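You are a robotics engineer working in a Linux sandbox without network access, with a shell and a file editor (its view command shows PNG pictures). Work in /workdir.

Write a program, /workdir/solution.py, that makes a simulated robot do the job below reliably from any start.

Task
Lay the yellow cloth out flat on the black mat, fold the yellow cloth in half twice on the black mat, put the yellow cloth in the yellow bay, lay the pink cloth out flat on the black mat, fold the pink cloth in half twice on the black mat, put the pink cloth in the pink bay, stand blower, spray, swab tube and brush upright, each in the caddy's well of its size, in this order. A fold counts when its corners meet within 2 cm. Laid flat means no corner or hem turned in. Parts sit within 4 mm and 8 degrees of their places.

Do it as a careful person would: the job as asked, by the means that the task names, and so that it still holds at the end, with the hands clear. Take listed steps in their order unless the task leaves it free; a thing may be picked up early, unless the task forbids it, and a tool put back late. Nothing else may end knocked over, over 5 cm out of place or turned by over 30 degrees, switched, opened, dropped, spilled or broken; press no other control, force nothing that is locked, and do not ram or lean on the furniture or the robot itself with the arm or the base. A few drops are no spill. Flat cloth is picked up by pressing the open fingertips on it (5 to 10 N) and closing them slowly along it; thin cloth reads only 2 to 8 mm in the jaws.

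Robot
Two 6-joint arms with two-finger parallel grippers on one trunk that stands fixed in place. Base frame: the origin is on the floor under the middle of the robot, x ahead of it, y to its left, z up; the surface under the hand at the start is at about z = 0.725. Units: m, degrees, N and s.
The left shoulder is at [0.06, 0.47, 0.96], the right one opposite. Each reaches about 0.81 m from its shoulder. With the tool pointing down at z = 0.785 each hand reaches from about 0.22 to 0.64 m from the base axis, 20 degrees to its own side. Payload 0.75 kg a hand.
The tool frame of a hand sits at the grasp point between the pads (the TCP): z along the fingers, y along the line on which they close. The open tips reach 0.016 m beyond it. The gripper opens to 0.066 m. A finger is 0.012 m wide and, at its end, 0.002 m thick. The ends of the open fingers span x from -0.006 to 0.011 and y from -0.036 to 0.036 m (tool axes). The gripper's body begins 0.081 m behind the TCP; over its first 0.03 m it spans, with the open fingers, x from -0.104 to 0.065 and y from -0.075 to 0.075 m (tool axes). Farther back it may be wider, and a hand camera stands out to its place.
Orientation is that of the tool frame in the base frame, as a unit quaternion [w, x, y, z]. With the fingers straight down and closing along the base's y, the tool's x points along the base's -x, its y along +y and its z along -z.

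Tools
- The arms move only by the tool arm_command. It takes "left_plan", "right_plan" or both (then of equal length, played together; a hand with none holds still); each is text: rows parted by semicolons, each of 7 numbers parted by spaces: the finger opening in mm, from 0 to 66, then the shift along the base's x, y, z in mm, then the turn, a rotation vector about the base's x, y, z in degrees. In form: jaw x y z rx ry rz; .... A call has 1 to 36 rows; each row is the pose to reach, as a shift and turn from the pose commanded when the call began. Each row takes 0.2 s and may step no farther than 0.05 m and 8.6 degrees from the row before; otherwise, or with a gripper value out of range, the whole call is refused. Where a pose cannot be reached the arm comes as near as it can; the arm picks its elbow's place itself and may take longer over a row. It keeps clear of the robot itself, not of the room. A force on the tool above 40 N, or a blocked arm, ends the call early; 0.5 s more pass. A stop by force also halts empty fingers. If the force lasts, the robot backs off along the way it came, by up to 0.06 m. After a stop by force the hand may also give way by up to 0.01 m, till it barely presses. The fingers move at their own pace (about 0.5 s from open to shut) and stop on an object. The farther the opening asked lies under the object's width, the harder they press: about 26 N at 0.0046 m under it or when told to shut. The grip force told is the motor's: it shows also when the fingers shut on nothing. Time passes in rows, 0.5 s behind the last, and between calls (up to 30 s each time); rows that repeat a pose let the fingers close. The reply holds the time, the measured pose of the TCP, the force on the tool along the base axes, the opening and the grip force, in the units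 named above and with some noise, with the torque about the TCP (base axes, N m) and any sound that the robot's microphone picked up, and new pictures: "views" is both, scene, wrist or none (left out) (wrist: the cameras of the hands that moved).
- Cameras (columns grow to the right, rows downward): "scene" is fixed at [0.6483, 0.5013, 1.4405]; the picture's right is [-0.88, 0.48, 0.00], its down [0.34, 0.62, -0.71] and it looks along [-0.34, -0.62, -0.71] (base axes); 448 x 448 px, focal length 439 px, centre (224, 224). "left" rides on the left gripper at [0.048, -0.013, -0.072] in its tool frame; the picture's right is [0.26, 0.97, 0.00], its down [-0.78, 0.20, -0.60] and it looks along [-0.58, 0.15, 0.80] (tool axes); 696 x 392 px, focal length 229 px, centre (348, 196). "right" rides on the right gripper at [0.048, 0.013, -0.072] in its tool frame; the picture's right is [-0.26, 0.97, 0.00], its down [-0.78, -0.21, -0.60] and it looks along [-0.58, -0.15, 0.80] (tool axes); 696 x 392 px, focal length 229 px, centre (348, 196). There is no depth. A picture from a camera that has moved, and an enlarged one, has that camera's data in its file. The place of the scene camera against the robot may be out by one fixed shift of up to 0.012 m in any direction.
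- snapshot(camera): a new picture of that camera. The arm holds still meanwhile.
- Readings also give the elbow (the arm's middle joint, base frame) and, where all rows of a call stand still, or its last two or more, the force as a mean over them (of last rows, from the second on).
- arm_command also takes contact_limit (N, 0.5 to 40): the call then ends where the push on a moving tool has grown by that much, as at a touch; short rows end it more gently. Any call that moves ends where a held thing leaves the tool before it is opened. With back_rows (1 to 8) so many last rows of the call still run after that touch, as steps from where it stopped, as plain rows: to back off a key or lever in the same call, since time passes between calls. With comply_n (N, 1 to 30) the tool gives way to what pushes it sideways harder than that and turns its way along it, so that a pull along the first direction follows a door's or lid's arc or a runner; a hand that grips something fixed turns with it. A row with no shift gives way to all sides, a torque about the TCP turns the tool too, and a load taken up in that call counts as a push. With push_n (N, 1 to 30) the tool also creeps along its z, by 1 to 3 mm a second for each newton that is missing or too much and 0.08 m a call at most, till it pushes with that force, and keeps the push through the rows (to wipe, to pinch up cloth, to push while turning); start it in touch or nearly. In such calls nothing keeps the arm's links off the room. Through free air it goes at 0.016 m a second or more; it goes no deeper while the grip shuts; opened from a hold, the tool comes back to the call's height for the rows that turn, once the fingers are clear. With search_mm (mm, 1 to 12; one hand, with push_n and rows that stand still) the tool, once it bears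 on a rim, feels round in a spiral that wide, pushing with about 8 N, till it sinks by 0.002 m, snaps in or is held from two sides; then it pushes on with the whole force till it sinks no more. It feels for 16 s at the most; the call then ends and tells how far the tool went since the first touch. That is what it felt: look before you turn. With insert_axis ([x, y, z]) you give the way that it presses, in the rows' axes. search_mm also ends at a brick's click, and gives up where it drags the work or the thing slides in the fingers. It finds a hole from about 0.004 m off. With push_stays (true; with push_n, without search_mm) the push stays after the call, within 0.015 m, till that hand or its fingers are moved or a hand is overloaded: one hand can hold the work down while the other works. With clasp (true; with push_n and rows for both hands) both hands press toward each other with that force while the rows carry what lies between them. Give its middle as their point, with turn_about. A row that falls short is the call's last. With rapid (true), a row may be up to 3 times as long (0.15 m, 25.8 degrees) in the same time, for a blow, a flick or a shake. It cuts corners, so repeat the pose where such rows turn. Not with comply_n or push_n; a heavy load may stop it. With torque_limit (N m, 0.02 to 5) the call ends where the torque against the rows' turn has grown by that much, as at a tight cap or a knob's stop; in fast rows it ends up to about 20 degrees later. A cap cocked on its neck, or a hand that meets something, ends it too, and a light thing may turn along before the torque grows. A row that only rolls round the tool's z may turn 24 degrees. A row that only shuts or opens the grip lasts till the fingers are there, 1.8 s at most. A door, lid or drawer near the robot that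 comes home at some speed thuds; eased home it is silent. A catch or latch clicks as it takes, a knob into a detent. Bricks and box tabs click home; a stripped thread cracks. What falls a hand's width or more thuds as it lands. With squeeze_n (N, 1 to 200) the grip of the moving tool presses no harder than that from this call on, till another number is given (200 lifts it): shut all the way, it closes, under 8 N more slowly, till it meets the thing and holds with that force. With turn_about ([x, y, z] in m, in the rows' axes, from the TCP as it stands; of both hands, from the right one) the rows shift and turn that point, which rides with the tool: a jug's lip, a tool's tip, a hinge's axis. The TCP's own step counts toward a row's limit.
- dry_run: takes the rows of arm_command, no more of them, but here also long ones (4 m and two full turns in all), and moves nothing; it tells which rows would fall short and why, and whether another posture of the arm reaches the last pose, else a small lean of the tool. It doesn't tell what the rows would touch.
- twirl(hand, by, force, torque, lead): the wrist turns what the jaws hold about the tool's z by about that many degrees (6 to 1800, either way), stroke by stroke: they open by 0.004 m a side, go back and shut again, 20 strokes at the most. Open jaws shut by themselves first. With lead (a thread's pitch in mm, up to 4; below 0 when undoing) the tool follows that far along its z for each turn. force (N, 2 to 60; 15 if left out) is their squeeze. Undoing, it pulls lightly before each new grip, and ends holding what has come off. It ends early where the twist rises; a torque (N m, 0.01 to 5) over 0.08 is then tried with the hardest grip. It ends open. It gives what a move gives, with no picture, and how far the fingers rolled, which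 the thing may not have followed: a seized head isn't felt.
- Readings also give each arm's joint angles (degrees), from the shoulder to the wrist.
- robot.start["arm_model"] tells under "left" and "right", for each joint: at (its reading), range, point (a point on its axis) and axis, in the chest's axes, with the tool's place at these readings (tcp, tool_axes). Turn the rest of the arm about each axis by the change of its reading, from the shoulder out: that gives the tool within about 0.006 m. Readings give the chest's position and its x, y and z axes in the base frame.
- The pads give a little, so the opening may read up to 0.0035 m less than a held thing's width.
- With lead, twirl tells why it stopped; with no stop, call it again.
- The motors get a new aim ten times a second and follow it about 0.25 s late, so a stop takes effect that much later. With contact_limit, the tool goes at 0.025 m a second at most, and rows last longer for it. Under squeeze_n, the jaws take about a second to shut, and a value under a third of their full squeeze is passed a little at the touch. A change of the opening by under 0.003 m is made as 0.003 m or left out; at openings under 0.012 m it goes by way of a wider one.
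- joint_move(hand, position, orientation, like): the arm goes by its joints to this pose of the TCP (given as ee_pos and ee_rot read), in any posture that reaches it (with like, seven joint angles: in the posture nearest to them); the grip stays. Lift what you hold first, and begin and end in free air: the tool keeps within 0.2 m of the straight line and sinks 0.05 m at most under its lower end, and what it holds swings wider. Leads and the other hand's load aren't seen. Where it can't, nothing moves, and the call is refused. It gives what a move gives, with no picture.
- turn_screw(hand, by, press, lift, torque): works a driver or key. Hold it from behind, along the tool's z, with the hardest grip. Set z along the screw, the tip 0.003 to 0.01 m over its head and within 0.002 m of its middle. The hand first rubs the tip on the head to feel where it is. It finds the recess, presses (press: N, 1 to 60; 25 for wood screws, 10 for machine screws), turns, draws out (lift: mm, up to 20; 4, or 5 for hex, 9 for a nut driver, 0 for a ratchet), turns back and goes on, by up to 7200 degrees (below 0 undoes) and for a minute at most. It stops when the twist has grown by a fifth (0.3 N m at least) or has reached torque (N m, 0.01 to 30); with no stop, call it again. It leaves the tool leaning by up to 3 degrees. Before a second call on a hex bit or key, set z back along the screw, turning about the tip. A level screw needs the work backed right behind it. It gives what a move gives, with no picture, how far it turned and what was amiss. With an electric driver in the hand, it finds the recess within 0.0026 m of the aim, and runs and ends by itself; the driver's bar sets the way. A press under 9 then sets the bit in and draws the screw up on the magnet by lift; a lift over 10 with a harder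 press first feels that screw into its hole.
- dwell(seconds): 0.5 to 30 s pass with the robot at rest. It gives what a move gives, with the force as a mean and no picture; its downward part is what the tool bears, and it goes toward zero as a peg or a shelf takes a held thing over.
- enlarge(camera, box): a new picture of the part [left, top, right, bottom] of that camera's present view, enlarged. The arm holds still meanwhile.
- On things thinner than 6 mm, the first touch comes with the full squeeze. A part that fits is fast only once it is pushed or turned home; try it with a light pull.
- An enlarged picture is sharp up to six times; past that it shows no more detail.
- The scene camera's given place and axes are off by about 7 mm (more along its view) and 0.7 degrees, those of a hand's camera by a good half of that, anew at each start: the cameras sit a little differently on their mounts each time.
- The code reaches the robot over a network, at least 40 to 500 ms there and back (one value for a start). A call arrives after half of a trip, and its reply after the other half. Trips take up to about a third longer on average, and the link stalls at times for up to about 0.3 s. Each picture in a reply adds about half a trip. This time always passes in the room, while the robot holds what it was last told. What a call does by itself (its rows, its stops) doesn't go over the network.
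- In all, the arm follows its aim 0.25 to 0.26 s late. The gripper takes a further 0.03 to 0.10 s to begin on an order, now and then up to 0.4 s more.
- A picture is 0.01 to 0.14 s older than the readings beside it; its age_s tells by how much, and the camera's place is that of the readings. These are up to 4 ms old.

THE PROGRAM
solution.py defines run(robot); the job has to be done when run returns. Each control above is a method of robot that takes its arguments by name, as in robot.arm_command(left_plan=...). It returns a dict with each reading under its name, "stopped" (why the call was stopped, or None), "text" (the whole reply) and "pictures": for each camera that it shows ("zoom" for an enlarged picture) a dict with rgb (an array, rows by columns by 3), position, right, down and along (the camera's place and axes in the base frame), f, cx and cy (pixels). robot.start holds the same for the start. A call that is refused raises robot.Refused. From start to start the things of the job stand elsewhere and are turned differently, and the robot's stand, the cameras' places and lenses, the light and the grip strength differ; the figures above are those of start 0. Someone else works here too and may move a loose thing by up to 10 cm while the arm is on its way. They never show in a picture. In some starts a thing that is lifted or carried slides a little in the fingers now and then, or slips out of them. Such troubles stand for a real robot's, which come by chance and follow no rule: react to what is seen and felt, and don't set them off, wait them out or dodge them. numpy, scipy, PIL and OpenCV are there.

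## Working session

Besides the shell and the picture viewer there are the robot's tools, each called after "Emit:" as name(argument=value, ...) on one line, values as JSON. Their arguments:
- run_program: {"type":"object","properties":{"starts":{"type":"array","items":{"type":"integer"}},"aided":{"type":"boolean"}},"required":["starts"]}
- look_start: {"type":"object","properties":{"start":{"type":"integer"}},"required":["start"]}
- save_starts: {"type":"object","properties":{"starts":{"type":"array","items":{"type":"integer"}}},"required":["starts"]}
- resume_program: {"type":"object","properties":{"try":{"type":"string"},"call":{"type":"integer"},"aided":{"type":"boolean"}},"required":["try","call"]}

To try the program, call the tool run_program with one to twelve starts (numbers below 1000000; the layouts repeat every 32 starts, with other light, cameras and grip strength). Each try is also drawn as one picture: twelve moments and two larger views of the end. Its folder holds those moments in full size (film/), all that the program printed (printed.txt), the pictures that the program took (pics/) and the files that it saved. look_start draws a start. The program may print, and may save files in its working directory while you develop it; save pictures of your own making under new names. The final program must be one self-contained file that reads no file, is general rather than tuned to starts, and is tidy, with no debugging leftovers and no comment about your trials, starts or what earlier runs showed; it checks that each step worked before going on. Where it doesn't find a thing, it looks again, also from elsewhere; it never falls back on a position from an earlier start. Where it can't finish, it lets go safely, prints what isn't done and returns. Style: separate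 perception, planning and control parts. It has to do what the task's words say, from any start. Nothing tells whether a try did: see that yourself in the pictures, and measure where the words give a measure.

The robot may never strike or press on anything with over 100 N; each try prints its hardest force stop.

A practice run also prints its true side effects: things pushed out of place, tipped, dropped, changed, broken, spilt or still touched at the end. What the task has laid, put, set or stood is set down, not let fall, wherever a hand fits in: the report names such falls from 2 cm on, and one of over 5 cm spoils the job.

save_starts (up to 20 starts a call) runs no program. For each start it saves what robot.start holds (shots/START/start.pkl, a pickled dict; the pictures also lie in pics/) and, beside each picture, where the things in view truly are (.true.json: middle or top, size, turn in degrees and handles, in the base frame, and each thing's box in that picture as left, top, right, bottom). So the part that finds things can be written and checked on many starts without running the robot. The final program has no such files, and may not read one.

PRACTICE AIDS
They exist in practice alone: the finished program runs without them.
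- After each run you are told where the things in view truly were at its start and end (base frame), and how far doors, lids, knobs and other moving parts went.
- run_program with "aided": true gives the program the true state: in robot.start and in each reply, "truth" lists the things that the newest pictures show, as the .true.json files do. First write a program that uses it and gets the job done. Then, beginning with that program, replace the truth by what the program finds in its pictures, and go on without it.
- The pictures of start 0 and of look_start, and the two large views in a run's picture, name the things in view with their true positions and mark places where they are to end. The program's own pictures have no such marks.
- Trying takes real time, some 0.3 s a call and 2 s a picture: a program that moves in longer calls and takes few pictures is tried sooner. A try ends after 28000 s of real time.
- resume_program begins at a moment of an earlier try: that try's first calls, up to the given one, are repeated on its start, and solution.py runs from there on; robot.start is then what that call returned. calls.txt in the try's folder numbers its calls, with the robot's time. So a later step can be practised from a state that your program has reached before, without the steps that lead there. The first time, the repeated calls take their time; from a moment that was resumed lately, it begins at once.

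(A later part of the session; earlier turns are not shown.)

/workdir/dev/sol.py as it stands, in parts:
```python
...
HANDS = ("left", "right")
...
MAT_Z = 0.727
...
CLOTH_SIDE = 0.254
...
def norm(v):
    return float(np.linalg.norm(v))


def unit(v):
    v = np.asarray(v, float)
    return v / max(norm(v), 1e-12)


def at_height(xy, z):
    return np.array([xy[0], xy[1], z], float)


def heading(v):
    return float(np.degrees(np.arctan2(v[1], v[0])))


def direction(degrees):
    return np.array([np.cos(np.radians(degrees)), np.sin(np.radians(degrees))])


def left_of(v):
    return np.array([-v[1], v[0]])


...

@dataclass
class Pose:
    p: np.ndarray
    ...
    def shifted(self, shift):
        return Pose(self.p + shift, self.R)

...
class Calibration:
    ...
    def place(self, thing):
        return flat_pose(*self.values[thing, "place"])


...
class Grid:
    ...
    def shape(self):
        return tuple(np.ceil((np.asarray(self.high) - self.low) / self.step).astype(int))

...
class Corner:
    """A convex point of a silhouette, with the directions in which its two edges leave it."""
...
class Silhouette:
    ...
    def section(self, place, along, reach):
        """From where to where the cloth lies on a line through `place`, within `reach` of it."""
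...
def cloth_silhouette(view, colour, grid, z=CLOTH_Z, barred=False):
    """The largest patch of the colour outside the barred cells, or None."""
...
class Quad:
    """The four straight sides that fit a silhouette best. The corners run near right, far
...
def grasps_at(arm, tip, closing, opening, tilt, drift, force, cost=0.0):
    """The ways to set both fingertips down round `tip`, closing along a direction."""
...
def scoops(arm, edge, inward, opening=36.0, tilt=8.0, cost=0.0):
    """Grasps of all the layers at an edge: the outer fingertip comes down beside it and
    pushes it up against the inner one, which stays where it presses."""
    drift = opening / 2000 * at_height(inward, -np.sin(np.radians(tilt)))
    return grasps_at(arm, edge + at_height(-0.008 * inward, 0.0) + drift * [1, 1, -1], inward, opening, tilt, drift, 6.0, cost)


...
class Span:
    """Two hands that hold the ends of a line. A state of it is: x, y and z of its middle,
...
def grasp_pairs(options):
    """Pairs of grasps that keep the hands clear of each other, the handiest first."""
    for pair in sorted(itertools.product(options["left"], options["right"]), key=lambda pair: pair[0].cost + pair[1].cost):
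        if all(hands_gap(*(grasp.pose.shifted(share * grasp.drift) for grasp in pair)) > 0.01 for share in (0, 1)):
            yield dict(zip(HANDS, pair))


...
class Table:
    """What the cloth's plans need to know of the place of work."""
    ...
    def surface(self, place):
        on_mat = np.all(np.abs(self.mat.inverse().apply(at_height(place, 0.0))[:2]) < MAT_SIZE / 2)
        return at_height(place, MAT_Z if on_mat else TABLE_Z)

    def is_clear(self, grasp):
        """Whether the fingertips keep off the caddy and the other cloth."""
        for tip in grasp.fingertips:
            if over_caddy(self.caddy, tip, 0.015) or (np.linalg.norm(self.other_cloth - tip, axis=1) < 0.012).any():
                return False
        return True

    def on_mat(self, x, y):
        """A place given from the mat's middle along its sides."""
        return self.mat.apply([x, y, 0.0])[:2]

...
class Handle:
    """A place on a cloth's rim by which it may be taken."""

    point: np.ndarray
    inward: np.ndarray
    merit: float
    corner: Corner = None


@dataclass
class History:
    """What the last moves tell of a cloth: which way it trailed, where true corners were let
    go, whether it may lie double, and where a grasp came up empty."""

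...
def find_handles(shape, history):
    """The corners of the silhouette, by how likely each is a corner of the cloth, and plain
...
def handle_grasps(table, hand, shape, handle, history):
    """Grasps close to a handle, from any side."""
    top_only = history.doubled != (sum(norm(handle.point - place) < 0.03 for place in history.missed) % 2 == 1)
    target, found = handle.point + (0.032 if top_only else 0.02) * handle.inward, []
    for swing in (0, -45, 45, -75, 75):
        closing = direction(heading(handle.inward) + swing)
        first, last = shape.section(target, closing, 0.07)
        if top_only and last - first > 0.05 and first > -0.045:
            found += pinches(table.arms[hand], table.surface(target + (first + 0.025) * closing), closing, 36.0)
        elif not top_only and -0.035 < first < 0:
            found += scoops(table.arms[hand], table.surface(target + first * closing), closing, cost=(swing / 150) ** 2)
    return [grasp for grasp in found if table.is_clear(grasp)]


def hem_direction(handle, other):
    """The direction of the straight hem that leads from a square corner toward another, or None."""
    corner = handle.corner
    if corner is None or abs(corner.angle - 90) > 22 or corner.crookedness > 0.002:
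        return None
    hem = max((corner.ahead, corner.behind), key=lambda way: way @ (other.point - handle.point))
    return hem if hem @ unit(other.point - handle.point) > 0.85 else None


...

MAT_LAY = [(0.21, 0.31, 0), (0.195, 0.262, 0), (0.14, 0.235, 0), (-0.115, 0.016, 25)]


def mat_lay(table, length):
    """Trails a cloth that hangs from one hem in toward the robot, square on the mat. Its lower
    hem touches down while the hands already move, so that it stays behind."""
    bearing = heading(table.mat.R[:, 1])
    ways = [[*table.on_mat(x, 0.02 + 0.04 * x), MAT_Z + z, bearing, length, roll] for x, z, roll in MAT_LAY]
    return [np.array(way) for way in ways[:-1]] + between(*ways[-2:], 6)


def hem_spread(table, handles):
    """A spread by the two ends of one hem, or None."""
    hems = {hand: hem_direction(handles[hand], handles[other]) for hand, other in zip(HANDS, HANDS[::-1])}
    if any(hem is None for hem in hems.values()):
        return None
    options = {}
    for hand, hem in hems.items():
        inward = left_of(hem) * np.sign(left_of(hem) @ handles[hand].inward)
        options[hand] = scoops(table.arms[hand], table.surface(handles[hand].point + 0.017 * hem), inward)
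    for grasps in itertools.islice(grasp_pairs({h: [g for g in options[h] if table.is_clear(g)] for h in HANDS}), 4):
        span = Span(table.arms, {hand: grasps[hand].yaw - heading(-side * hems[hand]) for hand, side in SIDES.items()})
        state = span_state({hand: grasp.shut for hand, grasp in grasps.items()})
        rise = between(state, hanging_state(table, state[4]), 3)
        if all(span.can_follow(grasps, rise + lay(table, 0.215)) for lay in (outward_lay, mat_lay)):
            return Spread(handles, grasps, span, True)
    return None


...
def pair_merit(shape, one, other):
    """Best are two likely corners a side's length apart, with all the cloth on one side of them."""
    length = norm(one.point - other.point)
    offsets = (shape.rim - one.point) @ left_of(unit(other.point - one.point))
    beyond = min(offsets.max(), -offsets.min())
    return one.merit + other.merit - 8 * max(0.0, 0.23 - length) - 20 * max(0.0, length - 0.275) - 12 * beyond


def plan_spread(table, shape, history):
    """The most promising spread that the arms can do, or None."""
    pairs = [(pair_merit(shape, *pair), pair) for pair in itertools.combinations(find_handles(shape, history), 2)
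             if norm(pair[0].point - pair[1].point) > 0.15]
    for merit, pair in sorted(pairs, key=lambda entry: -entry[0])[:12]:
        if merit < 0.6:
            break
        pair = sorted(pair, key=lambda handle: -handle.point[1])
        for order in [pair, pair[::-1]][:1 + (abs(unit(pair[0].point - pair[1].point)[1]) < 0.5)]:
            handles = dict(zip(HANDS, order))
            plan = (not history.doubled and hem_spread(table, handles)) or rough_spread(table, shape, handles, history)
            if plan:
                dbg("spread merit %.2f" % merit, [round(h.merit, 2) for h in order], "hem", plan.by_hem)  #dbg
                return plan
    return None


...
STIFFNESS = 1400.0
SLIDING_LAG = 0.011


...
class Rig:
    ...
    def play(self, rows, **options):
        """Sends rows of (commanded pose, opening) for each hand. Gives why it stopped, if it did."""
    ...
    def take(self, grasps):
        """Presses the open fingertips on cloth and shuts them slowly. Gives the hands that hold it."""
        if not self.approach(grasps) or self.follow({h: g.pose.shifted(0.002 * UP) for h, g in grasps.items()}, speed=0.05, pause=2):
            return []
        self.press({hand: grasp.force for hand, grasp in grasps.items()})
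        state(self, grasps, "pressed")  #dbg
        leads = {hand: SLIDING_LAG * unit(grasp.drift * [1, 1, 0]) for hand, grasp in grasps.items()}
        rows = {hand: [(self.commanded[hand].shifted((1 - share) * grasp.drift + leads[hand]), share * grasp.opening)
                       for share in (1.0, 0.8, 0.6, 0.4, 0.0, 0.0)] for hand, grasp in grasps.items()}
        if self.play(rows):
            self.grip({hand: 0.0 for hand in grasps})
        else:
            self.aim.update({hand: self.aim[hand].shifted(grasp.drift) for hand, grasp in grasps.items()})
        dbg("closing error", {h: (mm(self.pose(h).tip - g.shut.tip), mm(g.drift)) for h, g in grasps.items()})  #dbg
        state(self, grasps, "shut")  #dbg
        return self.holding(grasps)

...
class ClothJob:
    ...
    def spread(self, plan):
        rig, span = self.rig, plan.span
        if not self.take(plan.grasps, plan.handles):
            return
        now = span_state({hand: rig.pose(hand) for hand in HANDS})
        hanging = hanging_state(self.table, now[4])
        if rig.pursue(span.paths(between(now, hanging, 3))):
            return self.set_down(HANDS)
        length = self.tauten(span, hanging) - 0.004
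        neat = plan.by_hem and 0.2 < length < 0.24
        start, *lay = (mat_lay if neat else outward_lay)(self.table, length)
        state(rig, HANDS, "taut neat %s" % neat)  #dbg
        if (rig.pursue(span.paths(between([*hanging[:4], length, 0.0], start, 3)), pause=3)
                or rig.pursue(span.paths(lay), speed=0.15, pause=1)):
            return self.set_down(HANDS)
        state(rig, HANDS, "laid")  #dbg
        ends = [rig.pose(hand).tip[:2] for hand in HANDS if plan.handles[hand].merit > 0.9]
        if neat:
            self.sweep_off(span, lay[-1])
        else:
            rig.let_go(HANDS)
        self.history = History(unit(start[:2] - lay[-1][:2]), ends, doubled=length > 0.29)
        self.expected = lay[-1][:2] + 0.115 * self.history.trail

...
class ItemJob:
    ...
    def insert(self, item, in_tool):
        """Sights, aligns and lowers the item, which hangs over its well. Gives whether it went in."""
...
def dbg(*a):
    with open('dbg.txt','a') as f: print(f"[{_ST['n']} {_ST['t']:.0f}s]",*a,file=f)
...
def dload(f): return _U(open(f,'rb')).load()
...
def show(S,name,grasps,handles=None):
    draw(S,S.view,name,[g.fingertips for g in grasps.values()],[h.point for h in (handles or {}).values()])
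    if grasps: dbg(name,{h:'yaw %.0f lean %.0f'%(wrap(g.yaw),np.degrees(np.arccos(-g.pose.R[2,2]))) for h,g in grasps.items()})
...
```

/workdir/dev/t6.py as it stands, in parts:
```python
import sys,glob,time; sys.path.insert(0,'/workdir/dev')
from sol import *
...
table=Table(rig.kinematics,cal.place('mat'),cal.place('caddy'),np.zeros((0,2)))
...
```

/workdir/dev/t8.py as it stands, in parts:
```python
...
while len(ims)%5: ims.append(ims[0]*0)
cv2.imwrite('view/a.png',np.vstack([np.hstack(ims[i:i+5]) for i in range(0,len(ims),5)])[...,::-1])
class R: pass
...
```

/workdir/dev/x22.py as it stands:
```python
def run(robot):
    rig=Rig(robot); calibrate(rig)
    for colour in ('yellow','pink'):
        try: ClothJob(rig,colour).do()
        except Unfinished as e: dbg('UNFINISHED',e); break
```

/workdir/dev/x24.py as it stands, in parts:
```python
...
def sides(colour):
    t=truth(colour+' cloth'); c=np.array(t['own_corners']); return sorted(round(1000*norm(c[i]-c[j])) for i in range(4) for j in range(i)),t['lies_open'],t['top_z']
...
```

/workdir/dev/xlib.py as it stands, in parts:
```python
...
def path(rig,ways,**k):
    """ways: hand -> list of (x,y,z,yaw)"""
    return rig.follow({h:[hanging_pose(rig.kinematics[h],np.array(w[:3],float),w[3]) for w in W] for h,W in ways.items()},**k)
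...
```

```bash
cd /workdir; python3 - <<'E'
p='src/d_control.py'; s=open(p).read()
old=s[s.index("        leads = {hand: SLIDING_LAG"):s.index("        if self.play(rows):\n            self.grip")]
new='''        rows = {hand: [(self.commanded[hand].shifted((1 - share) * grasp.drift), share * grasp.opening)
                       for share in (0.8, 0.6, 0.4, 0.0, 0.0)] for hand, grasp in grasps.items()}
'''
s=s.replace(old,new).replace("SLIDING_LAG = 0.011\n","")
open(p,'w').write(s)
p='src/c_planning2.py'; s=open(p).read()
s=s.replace('''    drift = opening / 2000 * at_height(inward, -np.sin(np.radians(tilt)))
    return grasps_at(arm, edge + at_height(-0.008 * inward, 0.0) + drift * [1, 1, -1], inward, opening, tilt, drift, 6.0, cost)''','''    middle = edge + at_height((opening / 2000 - 0.006) * inward, opening / 2000 * np.sin(np.radians(tilt)))
    return grasps_at(arm, middle, inward, opening, tilt, at_height(0.01 * inward, edge[2] - middle[2]), 6.0, cost)''')
s=s.replace('''pushes it up against the inner one, which stays where it presses."""''','''pushes it up against the inner one."""''')
s=s.replace('''    target, found = handle.point + (0.032 if top_only else 0.02) * handle.inward, []
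    for swing in (0, -45, 45, -75, 75):
        closing = direction(heading(handle.inward) + swing)''','''    target, found = handle.point + (0.032 if top_only else 0.023) * handle.inward, []
    for swing in (0, -45, 45, -75, 75):
        closing, awkward = direction(heading(handle.inward) + swing), ((abs(swing) - 45 * handle.is_square) / 60) ** 2''')
s=s.replace("closing, cost=(swing / 150) ** 2)","closing, cost=awkward)")
s=s.replace('''    corner: Corner = None

''','''    corner: Corner = None

    @property
    def is_square(self):
        return self.corner is not None and abs(self.corner.angle - 90) < 22 and self.corner.crookedness < 0.002

''')
s=s.replace('''    corner = handle.corner
    if corner is None or abs(corner.angle - 90) > 22 or corner.crookedness > 0.002:
        return None
    hem = max((corner.ahead, corner.behind), key''','''    if not handle.is_square:
        return None
    hem = max((handle.corner.ahead, handle.corner.behind), key''')
s=s.replace('''def hem_spread(table, handles):''','''def hem_grasps(table, hand, shape, handle, hem):
    """Grasps across a hem, as near to its end as it lies straight."""
    inward = left_of(hem) * np.sign(left_of(hem) @ handle.inward)
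    for run in (0.017, 0.024, 0.031, 0.038):
        inside = handle.point + run * hem + 0.02 * inward
        first, _ = shape.section(inside, inward, 0.04)
        if first < -0.014:
            return [grasp for grasp in scoops(table.arms[hand], table.surface(inside + first * inward), inward) if table.is_clear(grasp)]
    return []


def hem_spread(table, shape, handles, history):''')
a=s.index('    if any(hem is None for hem in hems.values()):'); b=s.index("        span = Span(table.arms, {hand: grasps[hand].yaw - heading(-side")
s=s[:a]+'''    if history.doubled or any(hem is None for hem in hems.values()):
        return None
    options = {hand: hem_grasps(table, hand, shape, handles[hand], hem) for hand, hem in hems.items()}
    for grasps in itertools.islice(grasp_pairs(options), 4):
'''+s[b:]
a=s.index("def plan_spread("); b=s.index("@dataclass\nclass Drag")
s=s[:a]+'''def near_hem(shape):
    """The ends of the side toward the robot, if the cloth lies nearly open and that side is whole."""
    quad = Quad(shape)
    if shape.area < 0.7 * CLOTH_SIDE ** 2 or abs(quad.lengths[3] - CLOTH_SIDE) > 0.02:
        return []
    corners = [Corner(quad.corners[k], unit(quad.sides[k]), -unit(quad.sides[k - 1]), 0.0, 0) for k in (3, 0)]
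    return [{hand: Handle(corner.point, corner.inward, 1.0, corner) for hand, corner in zip(HANDS, corners)}]


def handle_pairs(shape, history):
    """Places for both hands, the most promising first."""
    pairs = [(pair_merit(shape, *pair), sorted(pair, key=lambda handle: -handle.point[1]))
             for pair in itertools.combinations(find_handles(shape, history), 2) if norm(pair[0].point - pair[1].point) > 0.15]
    return [dict(zip(HANDS, order)) for merit, pair in sorted(pairs, key=lambda entry: -entry[0])[:12] if merit > 0.6
            for order in [pair, pair[::-1]][:1 + (abs(unit(pair[0].point - pair[1].point)[1]) < 0.5)]]


def plan_spread(table, shape, history):
    """The most promising spread that the arms can do, by a hem if they can, or None."""
    pairs = handle_pairs(shape, history)
    tries = [(hem_spread, handles) for handles in pairs[:6] + near_hem(shape)] + [(rough_spread, handles) for handles in pairs]
    for planner, handles in tries:
        plan = planner(table, shape, handles, history)
        if plan:
            dbg("spread merit", [round(float(h.merit), 2) for h in handles.values()], "hem", plan.by_hem)  #dbg
            return plan
    return None


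'''+s[b:]
s=s.replace('''MAT_LAY = [(0.21, 0.31, 0), (0.195, 0.262, 0), (0.14, 0.235, 0), (-0.115, 0.016, 25)]


''','').replace('''    ways = [[*table.on_mat(x, 0.02 + 0.04 * x), MAT_Z + z, bearing, length, roll] for x, z, roll in MAT_LAY]
''','''    ways = [[*table.on_mat(x, 0.008 + 0.04 * x), MAT_Z + z, bearing, length, roll]
            for x, z, roll in ((0.18, 0.31, 0), (0.165, 0.262, 0), (0.115, 0.236, 0), (-0.115, 0.016, 25))]
''')
open(p,'w').write(s)
p='src/e_job2.py'; s=open(p).read()
s=s.replace("0.2 < length < 0.24","0.17 < length < 0.245")
open(p,'w').write(s)
E
python3 dev/build.py dev/x22.py; cat dev/t6.py; cat > dev/t16.py <<'E'
import sys,pickle,glob; sys.path.insert(0,'/workdir/dev')
import sol; from sol import *
sol.dbg=lambda *a: None
ims=[]; sol.dimg=lambda n,im: ims.append(im)
for f in sum((sorted(glob.glob(f'runs/{a}*/d/*_see.pkl')) for a in sys.argv[1:]),[]):
    v,g,T=dload(f); cal=v.calibration; tb=Table(cal.kinematics,cal.place('mat'),cal.place('caddy'),np.zeros((0,2)))
    S=cloth_silhouette(v,'yellow',g); S.view=v; t=time.time(); p=plan_spread(tb,S,History(np.array([-1.,0]) if ims else None))
    show(S,'x',p.grasps if p else {},p.handles if p else None); im=cv2.resize(ims[-1],(200,200),interpolation=cv2.INTER_AREA); cv2.putText(im,'%s %s %.1fs'%(f[14:22],p and p.by_hem,time.time()-t),(2,11),0,0.4,(0,255,255),1); ims[-1]=im
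while len(ims)%7: ims.append(ims[0]*0)
cv2.imwrite('view/a.png',np.vstack([np.hstack(ims[i:i+7]) for i in range(0,len(ims),7)])[...,::-1])
E
python3 dev/t16.py 049_start12 049_start15 049_start9
```

```text
import sys,glob,time; sys.path.insert(0,'/workdir/dev')
from sol import *
os.chdir('/tmp'); open('dbg.txt','w')
rig=dload('/workdir/runs/035_start200/ck/232.pkl')[0]
z,g,T=dload('/workdir/runs/017_start200/d/192_flat.pkl'); cal=z.calibration
table=Table(rig.kinematics,cal.place('mat'),cal.place('caddy'),np.zeros((0,2)))
S=cloth_silhouette(z,'yellow',g); sheet=Quad(S); print(sheet.corners, cal.values['mat','place'])
options = {hand: pinches(table.arms[hand], at_height(sheet.middle_of(side) + 0.021 * sheet.inward(side), MAT_Z), unit(sheet.sides[side])) for hand, side in (("left", 2), ("right", 0))}
for h in HANDS: print(h,[(round(o.yaw),round(o.cost,2)) for o in options[h]])
for grasps in itertools.islice(grasp_pairs(options), 4):
    now = span_state({hand: grasp.shut for hand, grasp in grasps.items()}); print(now,[g.cost for g in grasps.values()])
    span = Span(table.arms, {hand: grasp.yaw - now[3] for hand, grasp in grasps.items()})
    end = np.array([*table.on_mat(-0.11, -0.005), heading(table.mat.R[:, 1])])
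    P=span.paths(sum(first_fold_states(now, end), []))
    for h in HANDS: print(h,[int(table.arms[h].reaches(p,0.008)) for p in P[h]])
    print([round(1000*hands_gap(*p)) for p in zip(*P.values())])
arm=table.arms['right']; print(np.degrees(arm.limits))
for x in (0.27,0.29,0.32,0.34,0.36):
  for y in (-0.2,-0.25):
    print(x,y,[ (r,np.degrees(arm.inverse(p)[0]).round().astype(int).tolist(),int(arm.reaches(p))) for r in (10,25) for p in [tilted(tip_pose([x,y,0.741],tool_axes(90,12)),np.array([1.,0]),r)]])
```

View /workdir/view/a.png

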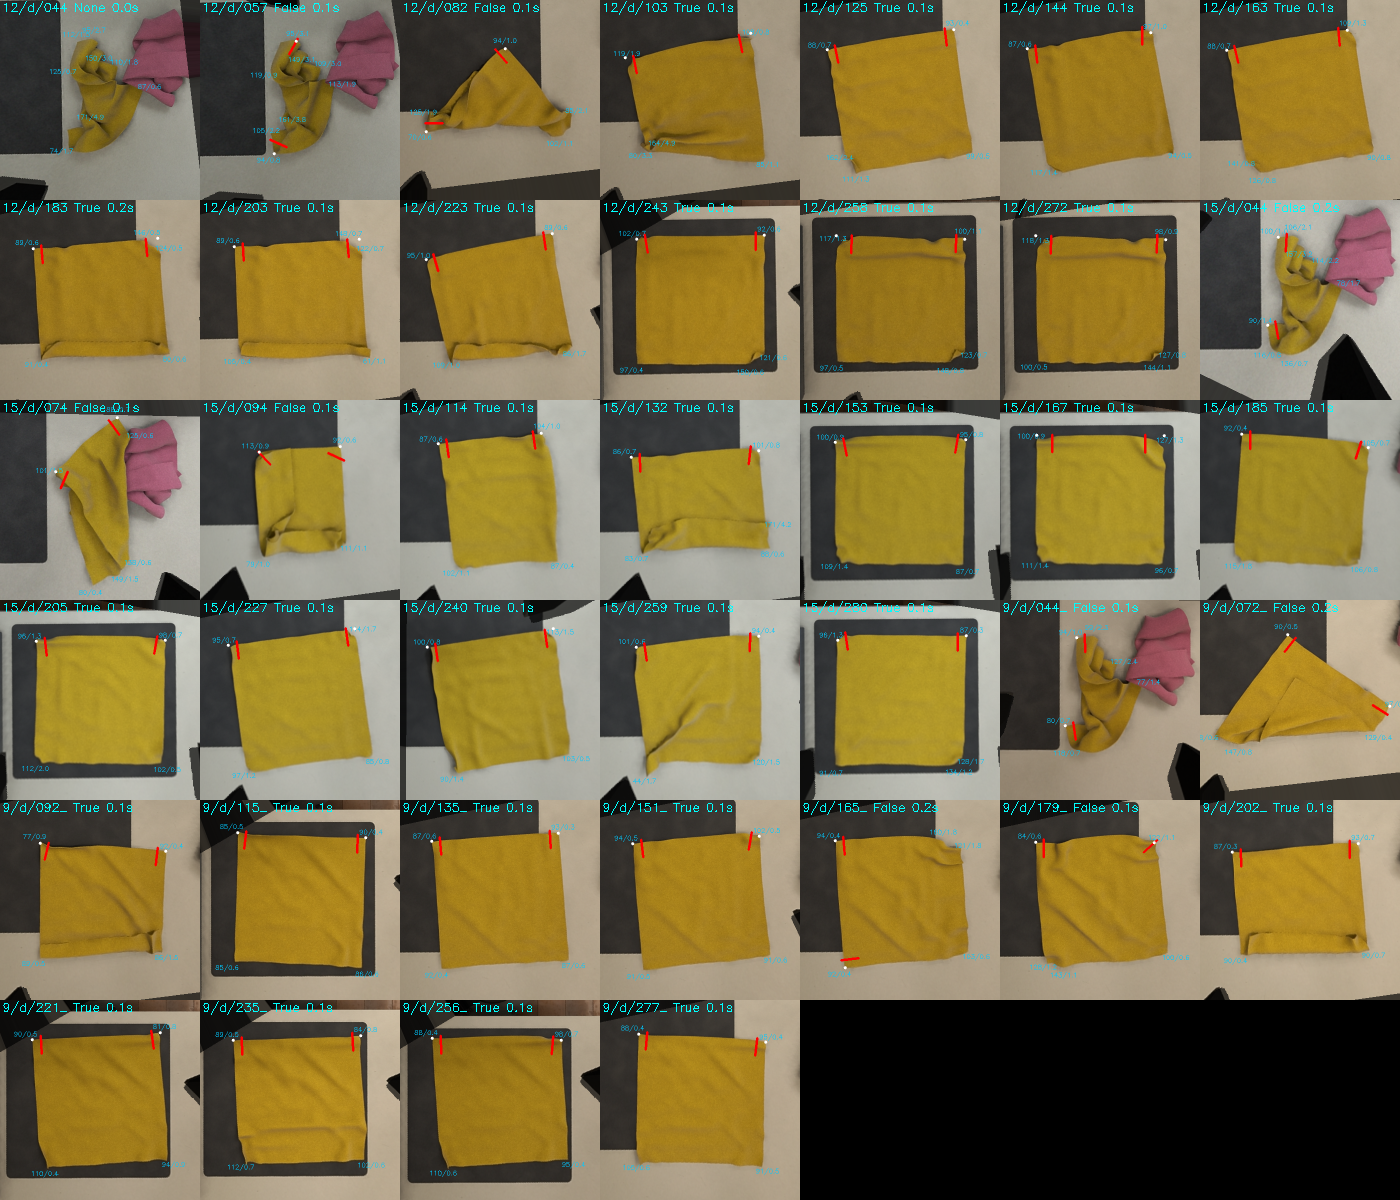

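Emit:
run_program(starts=[18,19,20,21,22,23,25,26], aided=true)

```text
start 18: the program ran to its end; ended at 1222 s after 709 calls; force stops 1, the hardest at 54 N; side effects: none; picture: runs/050_start18/film.png
truly, at the start (base frame, m): yellow cloth middle [0.433, 0.09, 0.74], its own corners [[0.331, 0.049, 0.726], [0.401, 0.097, 0.726], [0.507, 0.026, 0.727], [0.428, 0.18, 0.727]], 29% lying open; black mat top [0.4, -0.15, 0.727], turned -90.0 degrees; yellow bay top [0.346, -0.42, 0.729], turned -90.0 degrees; pink cloth middle [0.37, 0.214, 0.741], its own corners [[0.379, 0.287, 0.726], [0.454, 0.232, 0.726], [0.353, 0.27, 0.729], [0.279, 0.244, 0.726]], 27% lying open; pink bay top [0.514, -0.42, 0.729], turned -90.0 degrees; air blower middle [0.248, -0.629, 0.777], turned -172.0 degrees; screen spray middle [0.403, -0.623, 0.777], turned -133.0 degrees; swab tube middle [0.641, -0.552, 0.764], turned -66.0 degrees; dusting brush middle [0.492, -0.621, 0.769], turned -80.0 degrees; cleaning caddy middle [0.43, -0.445, 0.739], turned -90.0 degrees
truly, at the end (base frame, m): yellow cloth middle [0.337, -0.413, 0.737], its own corners [[0.381, -0.338, 0.748], [0.428, -0.458, 0.73], [0.361, -0.329, 0.766], [0.382, -0.344, 0.745]], 31% lying open; black mat top [0.4, -0.15, 0.727], turned -90.0 degrees; yellow bay top [0.346, -0.42, 0.729], turned -90.0 degrees; pink cloth middle [0.506, -0.423, 0.734], its own corners [[0.556, -0.361, 0.755], [0.555, -0.374, 0.749], [0.553, -0.37, 0.751], [0.543, -0.362, 0.746]], 26% lying open; pink bay top [0.514, -0.42, 0.729], turned -90.0 degrees; air blower middle [0.248, -0.629, 0.777], turned -172.0 degrees; screen spray middle [0.403, -0.623, 0.777], turned -133.0 degrees; swab tube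 middle [0.641, -0.552, 0.764], turned -66.0 degrees; dusting brush middle [0.492, -0.621, 0.769], turned -80.0 degrees; cleaning caddy middle [0.43, -0.446, 0.739], turned -90.0 degrees; array drive middle [0.315, 0.479, 0.783], turned -90.0 degrees; array drive middle [0.315, 0.451, 0.783], turned -90.0 degrees; array drive middle [0.315, 0.507, 0.783], turned -90.0 degrees; array drive middle [0.315, 0.423, 0.783], turned -90.0 degrees; controller card middle [0.468, 0.488, 0.76], turned -90.0 degrees; memory module middle [0.434, 0.491, 0.748], turned -90.0 degrees

start 19: the program ran to its end; ended at 492 s after 290 calls; force stops 0; side effects: none; picture: runs/050_start19/film.png
truly, at the start (base frame, m): yellow cloth middle [0.483, 0.14, 0.74], its own corners [[0.381, 0.099, 0.726], [0.451, 0.147, 0.726], [0.557, 0.076, 0.727], [0.478, 0.23, 0.727]], 29% lying open; black mat top [0.45, -0.1, 0.727], turned -90.0 degrees; yellow bay top [0.396, -0.37, 0.729], turned -90.0 degrees; pink cloth middle [0.42, 0.264, 0.741], its own corners [[0.429, 0.337, 0.726], [0.504, 0.282, 0.726], [0.403, 0.32, 0.729], [0.329, 0.294, 0.726]], 27% lying open; pink bay top [0.564, -0.37, 0.729], turned -90.0 degrees; air blower middle [0.517, -0.611, 0.777], turned -146.0 degrees; screen spray middle [0.416, -0.595, 0.777], turned 68.0 degrees; swab tube middle [0.66, -0.566, 0.764], turned -39.0 degrees; dusting brush middle [0.524, -0.547, 0.769], turned -63.0 degrees
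truly, at the end (base frame, m): yellow cloth middle [0.382, -0.355, 0.739], its own corners [[0.426, -0.283, 0.757], [0.428, -0.304, 0.743], [0.439, -0.288, 0.742], [0.466, -0.404, 0.73]], 30% lying open; black mat top [0.45, -0.1, 0.727], turned -90.0 degrees; yellow bay top [0.396, -0.37, 0.729], turned -90.0 degrees; pink cloth middle [0.557, -0.366, 0.734], its own corners [[0.615, -0.309, 0.739], [0.56, -0.332, 0.732], [0.609, -0.299, 0.741], [0.607, -0.303, 0.738]], 27% lying open; pink bay top [0.564, -0.37, 0.729], turned -90.0 degrees; air blower middle [0.517, -0.611, 0.777], turned -146.0 degrees; screen spray middle [0.416, -0.595, 0.777], turned 68.0 degrees; swab tube middle [0.66, -0.566, 0.764], turned -39.0 degrees; dusting brush middle [0.524, -0.547, 0.769], turned -63.0 degrees; cleaning caddy middle [0.48, -0.396, 0.739], turned -90.0 degrees

start 20: the program ran to its end; ended at 532 s after 319 calls; force stops 0; side effects: none; picture: runs/050_start20/film.png
truly, at the start (base frame, m): yellow cloth middle [0.483, 0.14, 0.74], its own corners [[0.381, 0.099, 0.726], [0.451, 0.147, 0.726], [0.557, 0.076, 0.727], [0.478, 0.23, 0.727]], 29% lying open; black mat top [0.45, -0.1, 0.727], turned -90.0 degrees; yellow bay top [0.396, -0.37, 0.729], turned -90.0 degrees; pink cloth middle [0.42, 0.264, 0.741], its own corners [[0.429, 0.337, 0.726], [0.504, 0.282, 0.726], [0.403, 0.32, 0.729], [0.329, 0.294, 0.726]], 27% lying open; pink bay top [0.564, -0.37, 0.729], turned -90.0 degrees; air blower middle [0.332, -0.515, 0.777], turned -90.0 degrees; screen spray middle [0.401, -0.566, 0.777], turned -149.0 degrees; swab tube middle [0.315, -0.572, 0.764], turned 38.0 degrees; dusting brush middle [0.615, -0.562, 0.769],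 turned -103.0 degrees; cleaning caddy middle [0.48, -0.395, 0.739], turned -90.0 degrees
truly, at the end (base frame, m): yellow cloth middle [0.395, -0.376, 0.734], its own corners [[0.452, -0.313, 0.734], [0.447, -0.328, 0.737], [0.459, -0.314, 0.73], [0.459, -0.312, 0.732]], 26% lying open; black mat top [0.45, -0.1, 0.727], turned -90.0 degrees; yellow bay top [0.396, -0.37, 0.729], turned -90.0 degrees; pink cloth middle [0.556, -0.371, 0.733], its own corners [[0.605, -0.298, 0.741], [0.603, -0.314, 0.742], [0.607, -0.298, 0.73], [0.599, -0.311, 0.738]], 26% lying open; pink bay top [0.564, -0.37, 0.729], turned -90.0 degrees; air blower middle [0.332, -0.515, 0.777], turned -90.0 degrees; screen spray middle [0.401, -0.566, 0.777], turned -149.0 degrees; swab tube middle [0.315, -0.572, 0.764], turned 38.0 degrees; dusting brush middle [0.615, -0.562, 0.769], turned -103.0 degrees; cleaning caddy middle [0.48, -0.395, 0.739], turned -90.0 degrees

start 21: the program ran to its end; ended at 884 s after 495 calls; force stops 0; side effects: none; picture: runs/050_start21/film.png
truly, at the start (base frame, m): yellow cloth middle [0.433, 0.09, 0.74], its own corners [[0.331, 0.049, 0.726], [0.401, 0.097, 0.726], [0.507, 0.026, 0.727], [0.428, 0.18, 0.727]], 29% lying open; black mat top [0.4, -0.15, 0.727], turned -90.0 degrees; yellow bay top [0.346, -0.42, 0.729], turned -90.0 degrees; pink cloth middle [0.37, 0.214, 0.741], its own corners [[0.379, 0.287, 0.726], [0.454, 0.232, 0.726], [0.353, 0.27, 0.729], [0.279, 0.244, 0.726]], 27% lying open; pink bay top [0.514, -0.42, 0.729], turned -90.0 degrees; air blower middle [0.339, -0.609, 0.777], turned -25.0 degrees; screen spray middle [0.419, -0.604, 0.777], turned -114.0 degrees; swab tube middle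 [0.274, -0.607, 0.764], turned -178.0 degrees; dusting brush middle [0.547, -0.617, 0.769], turned -76.0 degrees; cleaning caddy middle [0.43, -0.445, 0.739], turned -90.0 degrees
truly, at the end (base frame, m): yellow cloth middle [0.375, -0.142, 0.73], its own corners [[0.507, -0.261, 0.728], [0.483, -0.014, 0.729], [0.277, -0.025, 0.728], [0.268, -0.26, 0.738]], 90% lying open; black mat top [0.4, -0.15, 0.727], turned -90.0 degrees; yellow bay top [0.346, -0.42, 0.729], turned -90.0 degrees; pink cloth middle [0.372, 0.212, 0.738], its own corners [[0.379, 0.287, 0.726], [0.465, 0.23, 0.729], [0.352, 0.27, 0.73], [0.277, 0.242, 0.726]], 31% lying open; pink bay top [0.514, -0.42, 0.729], turned -90.0 degrees; air blower middle [0.339, -0.609, 0.777], turned -25.0 degrees; screen spray middle [0.419, -0.604, 0.777], turned -114.0 degrees; swab tube middle [0.274, -0.607, 0.764], turned -178.0 degrees; dusting brush middle [0.547, -0.617, 0.769], turned -76.0 degrees; cleaning caddy middle [0.43, -0.445, 0.739], turned -90.0 degrees; array drive middle [0.315, 0.423, 0.783], turned -90.0 degrees; memory module middle [0.434, 0.409, 0.748], turned -90.0 degrees; boot stick middle [0.47, 0.408, 0.753], turned -90.0 degrees; drive rack middle [0.315, 0.465, 0.74], turned -90.0 degrees

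start 22: the program ran to its end; ended at 578 s after 323 calls; force stops 0; side effects: none; picture: runs/050_start22/film.png
truly, at the start (base frame, m): yellow cloth middle [0.483, 0.14, 0.74], its own corners [[0.381, 0.099, 0.726], [0.451, 0.147, 0.726], [0.557, 0.076, 0.727], [0.478, 0.23, 0.727]], 29% lying open; black mat top [0.45, -0.1, 0.727], turned -90.0 degrees; yellow bay top [0.396, -0.37, 0.729], turned -90.0 degrees; pink cloth middle [0.42, 0.264, 0.741], its own corners [[0.429, 0.337, 0.726], [0.504, 0.282, 0.726], [0.403, 0.32, 0.729], [0.329, 0.294, 0.726]], 27% lying open; pink bay top [0.564, -0.37, 0.729], turned -90.0 degrees; air blower middle [0.361, -0.557, 0.777], turned -25.0 degrees; screen spray middle [0.619, -0.565, 0.777], turned 17.0 degrees; swab tube middle [0.445, -0.58, 0.764], turned 89.0 degrees; dusting brush middle [0.495, -0.547, 0.769], turned -111.0 degrees; cleaning caddy middle [0.48, -0.395, 0.739], turned -90.0 degrees
truly, at the end (base frame, m): yellow cloth middle [0.386, -0.375, 0.733], its own corners [[0.434, -0.31, 0.74], [0.433, -0.318, 0.74], [0.446, -0.306, 0.73], [0.444, -0.304, 0.731]], 27% lying open; black mat top [0.45, -0.1, 0.727], turned -90.0 degrees; yellow bay top [0.396, -0.37, 0.729], turned -90.0 degrees; pink cloth middle [0.55, -0.357, 0.737], its own corners [[0.578, -0.283, 0.765], [0.571, -0.288, 0.758], [0.646, -0.378, 0.73], [0.579, -0.28, 0.754]], 29% lying open; pink bay top [0.564, -0.37, 0.729], turned -90.0 degrees; air blower middle [0.361, -0.557, 0.777], turned -25.0 degrees; screen spray middle [0.619, -0.565, 0.777], turned 17.0 degrees; swab tube middle [0.445, -0.58, 0.764], turned 89.0 degrees; dusting brush middle [0.495, -0.547, 0.769], turned -111.0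 degrees; cleaning caddy middle [0.48, -0.396, 0.739], turned -90.0 degrees

start 23: the program ran to its end; ended at 681 s after 373 calls; force stops 0; side effects: none; picture: runs/050_start23/film.png
truly, at the start (base frame, m): yellow cloth middle [0.483, 0.14, 0.74], its own corners [[0.381, 0.099, 0.726], [0.451, 0.147, 0.726], [0.557, 0.076, 0.727], [0.478, 0.23, 0.727]], 29% lying open; black mat top [0.45, -0.1, 0.727], turned -90.0 degrees; yellow bay top [0.396, -0.37, 0.729], turned -90.0 degrees; pink cloth middle [0.42, 0.264, 0.741], its own corners [[0.429, 0.337, 0.726], [0.504, 0.282, 0.726], [0.403, 0.32, 0.729], [0.329, 0.294, 0.726]], 27% lying open; pink bay top [0.564, -0.37, 0.729], turned -90.0 degrees; air blower middle [0.317, -0.554, 0.777], turned -20.0 degrees; screen spray middle [0.398, -0.578, 0.777], turned 0.0 degrees; swab tube middle [0.465, -0.599, 0.764], turned -38.0 degrees; dusting brush middle [0.542, -0.559, 0.769], turned -81.0 degrees; cleaning caddy middle [0.48, -0.395, 0.739], turned -90.0 degrees
truly, at the end (base frame, m): yellow cloth middle [0.387, -0.38, 0.735], its own corners [[0.424, -0.306, 0.738], [0.439, -0.324, 0.742], [0.436, -0.307, 0.736], [0.437, -0.322, 0.742]], 26% lying open; black mat top [0.45, -0.1, 0.727], turned -90.0 degrees; yellow bay top [0.396, -0.37, 0.729], turned -90.0 degrees; pink cloth middle [0.525, -0.354, 0.745], its own corners [[0.589, -0.301, 0.742], [0.595, -0.338, 0.73], [0.608, -0.424, 0.733], [0.566, -0.25, 0.739]], 33% lying open; pink bay top [0.564, -0.37, 0.729], turned -90.0 degrees; air blower middle [0.317, -0.554, 0.777], turned -20.0 degrees; screen spray middle [0.398, -0.578, 0.777], turned 0.0 degrees; swab tube middle [0.465, -0.599, 0.764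], turned -38.0 degrees; dusting brush middle [0.542, -0.559, 0.769], turned -81.0 degrees; cleaning caddy middle [0.48, -0.395, 0.739], turned -90.0 degrees; card rack middle [0.54, 0.5, 0.738], turned -90.0 degrees

start 25: the program ran to its end; ended at 618 s after 352 calls; force stops 0; side effects: none; picture: runs/050_start25/film.png
truly, at the start (base frame, m): yellow cloth middle [0.433, 0.09, 0.74], its own corners [[0.331, 0.049, 0.726], [0.401, 0.097, 0.726], [0.507, 0.026, 0.727], [0.428, 0.18, 0.727]], 29% lying open; black mat top [0.4, -0.15, 0.727], turned -90.0 degrees; yellow bay top [0.346, -0.42, 0.729], turned -90.0 degrees; pink cloth middle [0.37, 0.214, 0.741], its own corners [[0.379, 0.287, 0.726], [0.454, 0.232, 0.726], [0.353, 0.27, 0.729], [0.279, 0.244, 0.726]], 27% lying open; pink bay top [0.514, -0.42, 0.729], turned -90.0 degrees; air blower middle [0.379, -0.613, 0.777], turned -175.0 degrees; screen spray middle [0.282, -0.6, 0.777], turned -171.0 degrees; swab tube middle [0.545, -0.667, 0.764], turned -171.0 degrees; dusting brush middle [0.53, -0.607, 0.769], turned -101.0 degrees; cleaning caddy middle [0.43, -0.445, 0.739], turned -90.0 degrees
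truly, at the end (base frame, m): yellow cloth middle [0.335, -0.417, 0.736], its own corners [[0.383, -0.338, 0.742], [0.42, -0.437, 0.737], [0.326, -0.355, 0.733], [0.386, -0.34, 0.741]], 32% lying open; black mat top [0.4, -0.15, 0.727], turned -90.0 degrees; yellow bay top [0.346, -0.42, 0.729], turned -90.0 degrees; pink cloth middle [0.496, -0.417, 0.738], its own corners [[0.528, -0.336, 0.756], [0.59, -0.457, 0.733], [0.532, -0.341, 0.761], [0.526, -0.343, 0.743]], 30% lying open; pink bay top [0.514, -0.42, 0.729], turned -90.0 degrees; air blower middle [0.379, -0.613, 0.777], turned -175.0 degrees; screen spray middle [0.282, -0.6, 0.777], turned -171.0 degrees; swab tube middle [0.545, -0.667, 0.764], turned -171.0 degrees; dusting brush middle [0.53, -0.607, 0.769], turned -101.0 degrees; cleaning caddy middle [0.43, -0.445, 0.739], turned -90.0 degrees; array drive middle [0.315, 0.479, 0.783], turned -90.0 degrees; array drive middle [0.315, 0.507, 0.783], turned -90.0 degrees; array drive middle [0.315, 0.451, 0.783], turned -90.0 degrees; array drive middle [0.315, 0.423, 0.783], turned -90.0 degrees; controller card middle [0.468, 0.488, 0.76], turned -90.0 degrees; cooling fan middle [0.512, 0.489, 0.763], turned -90.0 degrees

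start 26: the program ran to its end; ended at 964 s after 445 calls; force stops 1, the hardest at 49 N; side effects: none; picture: runs/050_start26/film.png
truly, at the start (base frame, m): yellow cloth middle [0.433, 0.14, 0.74], its own corners [[0.331, 0.099, 0.726], [0.401, 0.147, 0.726], [0.507, 0.076, 0.727], [0.428, 0.23, 0.727]], 29% lying open; black mat top [0.4, -0.1, 0.727], turned -90.0 degrees; yellow bay top [0.346, -0.37, 0.729], turned -90.0 degrees; pink cloth middle [0.37, 0.264, 0.741], its own corners [[0.379, 0.337, 0.726], [0.454, 0.282, 0.726], [0.353, 0.32, 0.729], [0.279, 0.294, 0.726]], 27% lying open; pink bay top [0.514, -0.37, 0.729], turned -90.0 degrees; air blower middle [0.312, -0.578, 0.777], turned 167.0 degrees; screen spray middle [0.655, -0.439, 0.777], turned 162.0 degrees; swab tube middle [0.257, -0.563, 0.764], turned -165.0 degrees; dusting brush middle [0.362, -0.581, 0.769], turned -86.0 degrees; cleaning caddy middle [0.43, -0.395, 0.739], turned -90.0 degrees
truly, at the end (base frame, m): yellow cloth middle [0.342, -0.367, 0.734], its own corners [[0.4, -0.302, 0.73], [0.394, -0.31, 0.748], [0.391, -0.294, 0.738], [0.399, -0.308, 0.741]], 26% lying open; black mat top [0.4, -0.1, 0.727], turned -90.0 degrees; yellow bay top [0.346, -0.37, 0.729], turned -90.0 degrees; pink cloth middle [0.503, -0.349, 0.738], its own corners [[0.547, -0.279, 0.764], [0.539, -0.296, 0.77], [0.574, -0.385, 0.73], [0.559, -0.296, 0.754]], 31% lying open; pink bay top [0.514, -0.37, 0.729], turned -90.0 degrees; air blower middle [0.312, -0.578, 0.777], turned 167.0 degrees; screen spray middle [0.655, -0.439, 0.777], turned 162.0 degrees; swab tube middle [0.257, -0.563, 0.764], turned -165.0 degrees; dusting brush middle [0.362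, -0.581, 0.769], turned -86.0 degrees; cleaning caddy middle [0.43, -0.396, 0.739], turned -90.0 degrees; array drive middle [0.315, 0.473, 0.783], turned -90.0 degrees; array drive middle [0.315, 0.501, 0.783], turned -90.0 degrees; drive rack middle [0.315, 0.515, 0.74], turned -90.0 degrees
```

```bash
cd /workdir && wc -l src/*.py dev/*.py && ls runs | tail -20
```

```text
   182 src/a_geometry.py
   284 src/b_perception.py
   153 src/b_perception2.py
   221 src/b_perception3.py
    83 src/c_planning.py
   428 src/c_planning2.py
   103 src/c_planning3.py
   258 src/d_control.py
    56 src/e_job.py
   239 src/e_job2.py
   221 src/e_job3.py
    80 dev/base.py
    14 dev/build.py
    19 dev/crop.py
   110 dev/dbg.py
    16 dev/fr.py
    22 dev/gfit.py
    37 dev/gfit2.py
    20 dev/gr.py
     7 dev/lg.py
    11 dev/m.py
     9 dev/mont.py
    21 dev/ov.py
    10 dev/pk.py
    60 dev/pnp.py
    23 dev/rows.py
    25 dev/runs.py
    16 dev/seq.py
  2340 dev/sol.py
    29 dev/t1.py
     8 dev/t10.py
     7 dev/t11.py
    10 dev/t12.py
    16 dev/t13.py
    12 dev/t14.py
     7 dev/t15.py
    10 dev/t16.py
    23 dev/t2.py
    11 dev/t3.py
     9 dev/t4.py
    11 dev/t5.py
    20 dev/t6.py
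    13 dev/t7.py
    18 dev/t8.py
    16 dev/t9.py
     8 dev/tr.py
    10 dev/x1.py
    32 dev/x10.py
    18 dev/x11.py
    28 dev/x12.py
    20 dev/x13.py
    20 dev/x14.py
    16 dev/x15.py
     5 dev/x16.py
    17 dev/x17.py
    22 dev/x18.py
    19 dev/x19.py
    14 dev/x2.py
    21 dev/x20.py
    27 dev/x21.py
     5 dev/x22.py
     5 dev/x23.py
    18 dev/x24.py
    18 dev/x3.py
    18 dev/x4.py
     9 dev/x5.py
    25 dev/x6.py
    10 dev/x7.py
    15 dev/x8.py
    22 dev/x9.py
   266 dev/xlib.py
  5976 total
048_start1
048_start4
048_start5
048_start6
048_start7
048_start8
049_start10
049_start11
049_start12
049_start15
049_start17
049_start9
050_start18
050_start19
050_start20
050_start21
050_start22
050_start23
050_start25
050_start26
```

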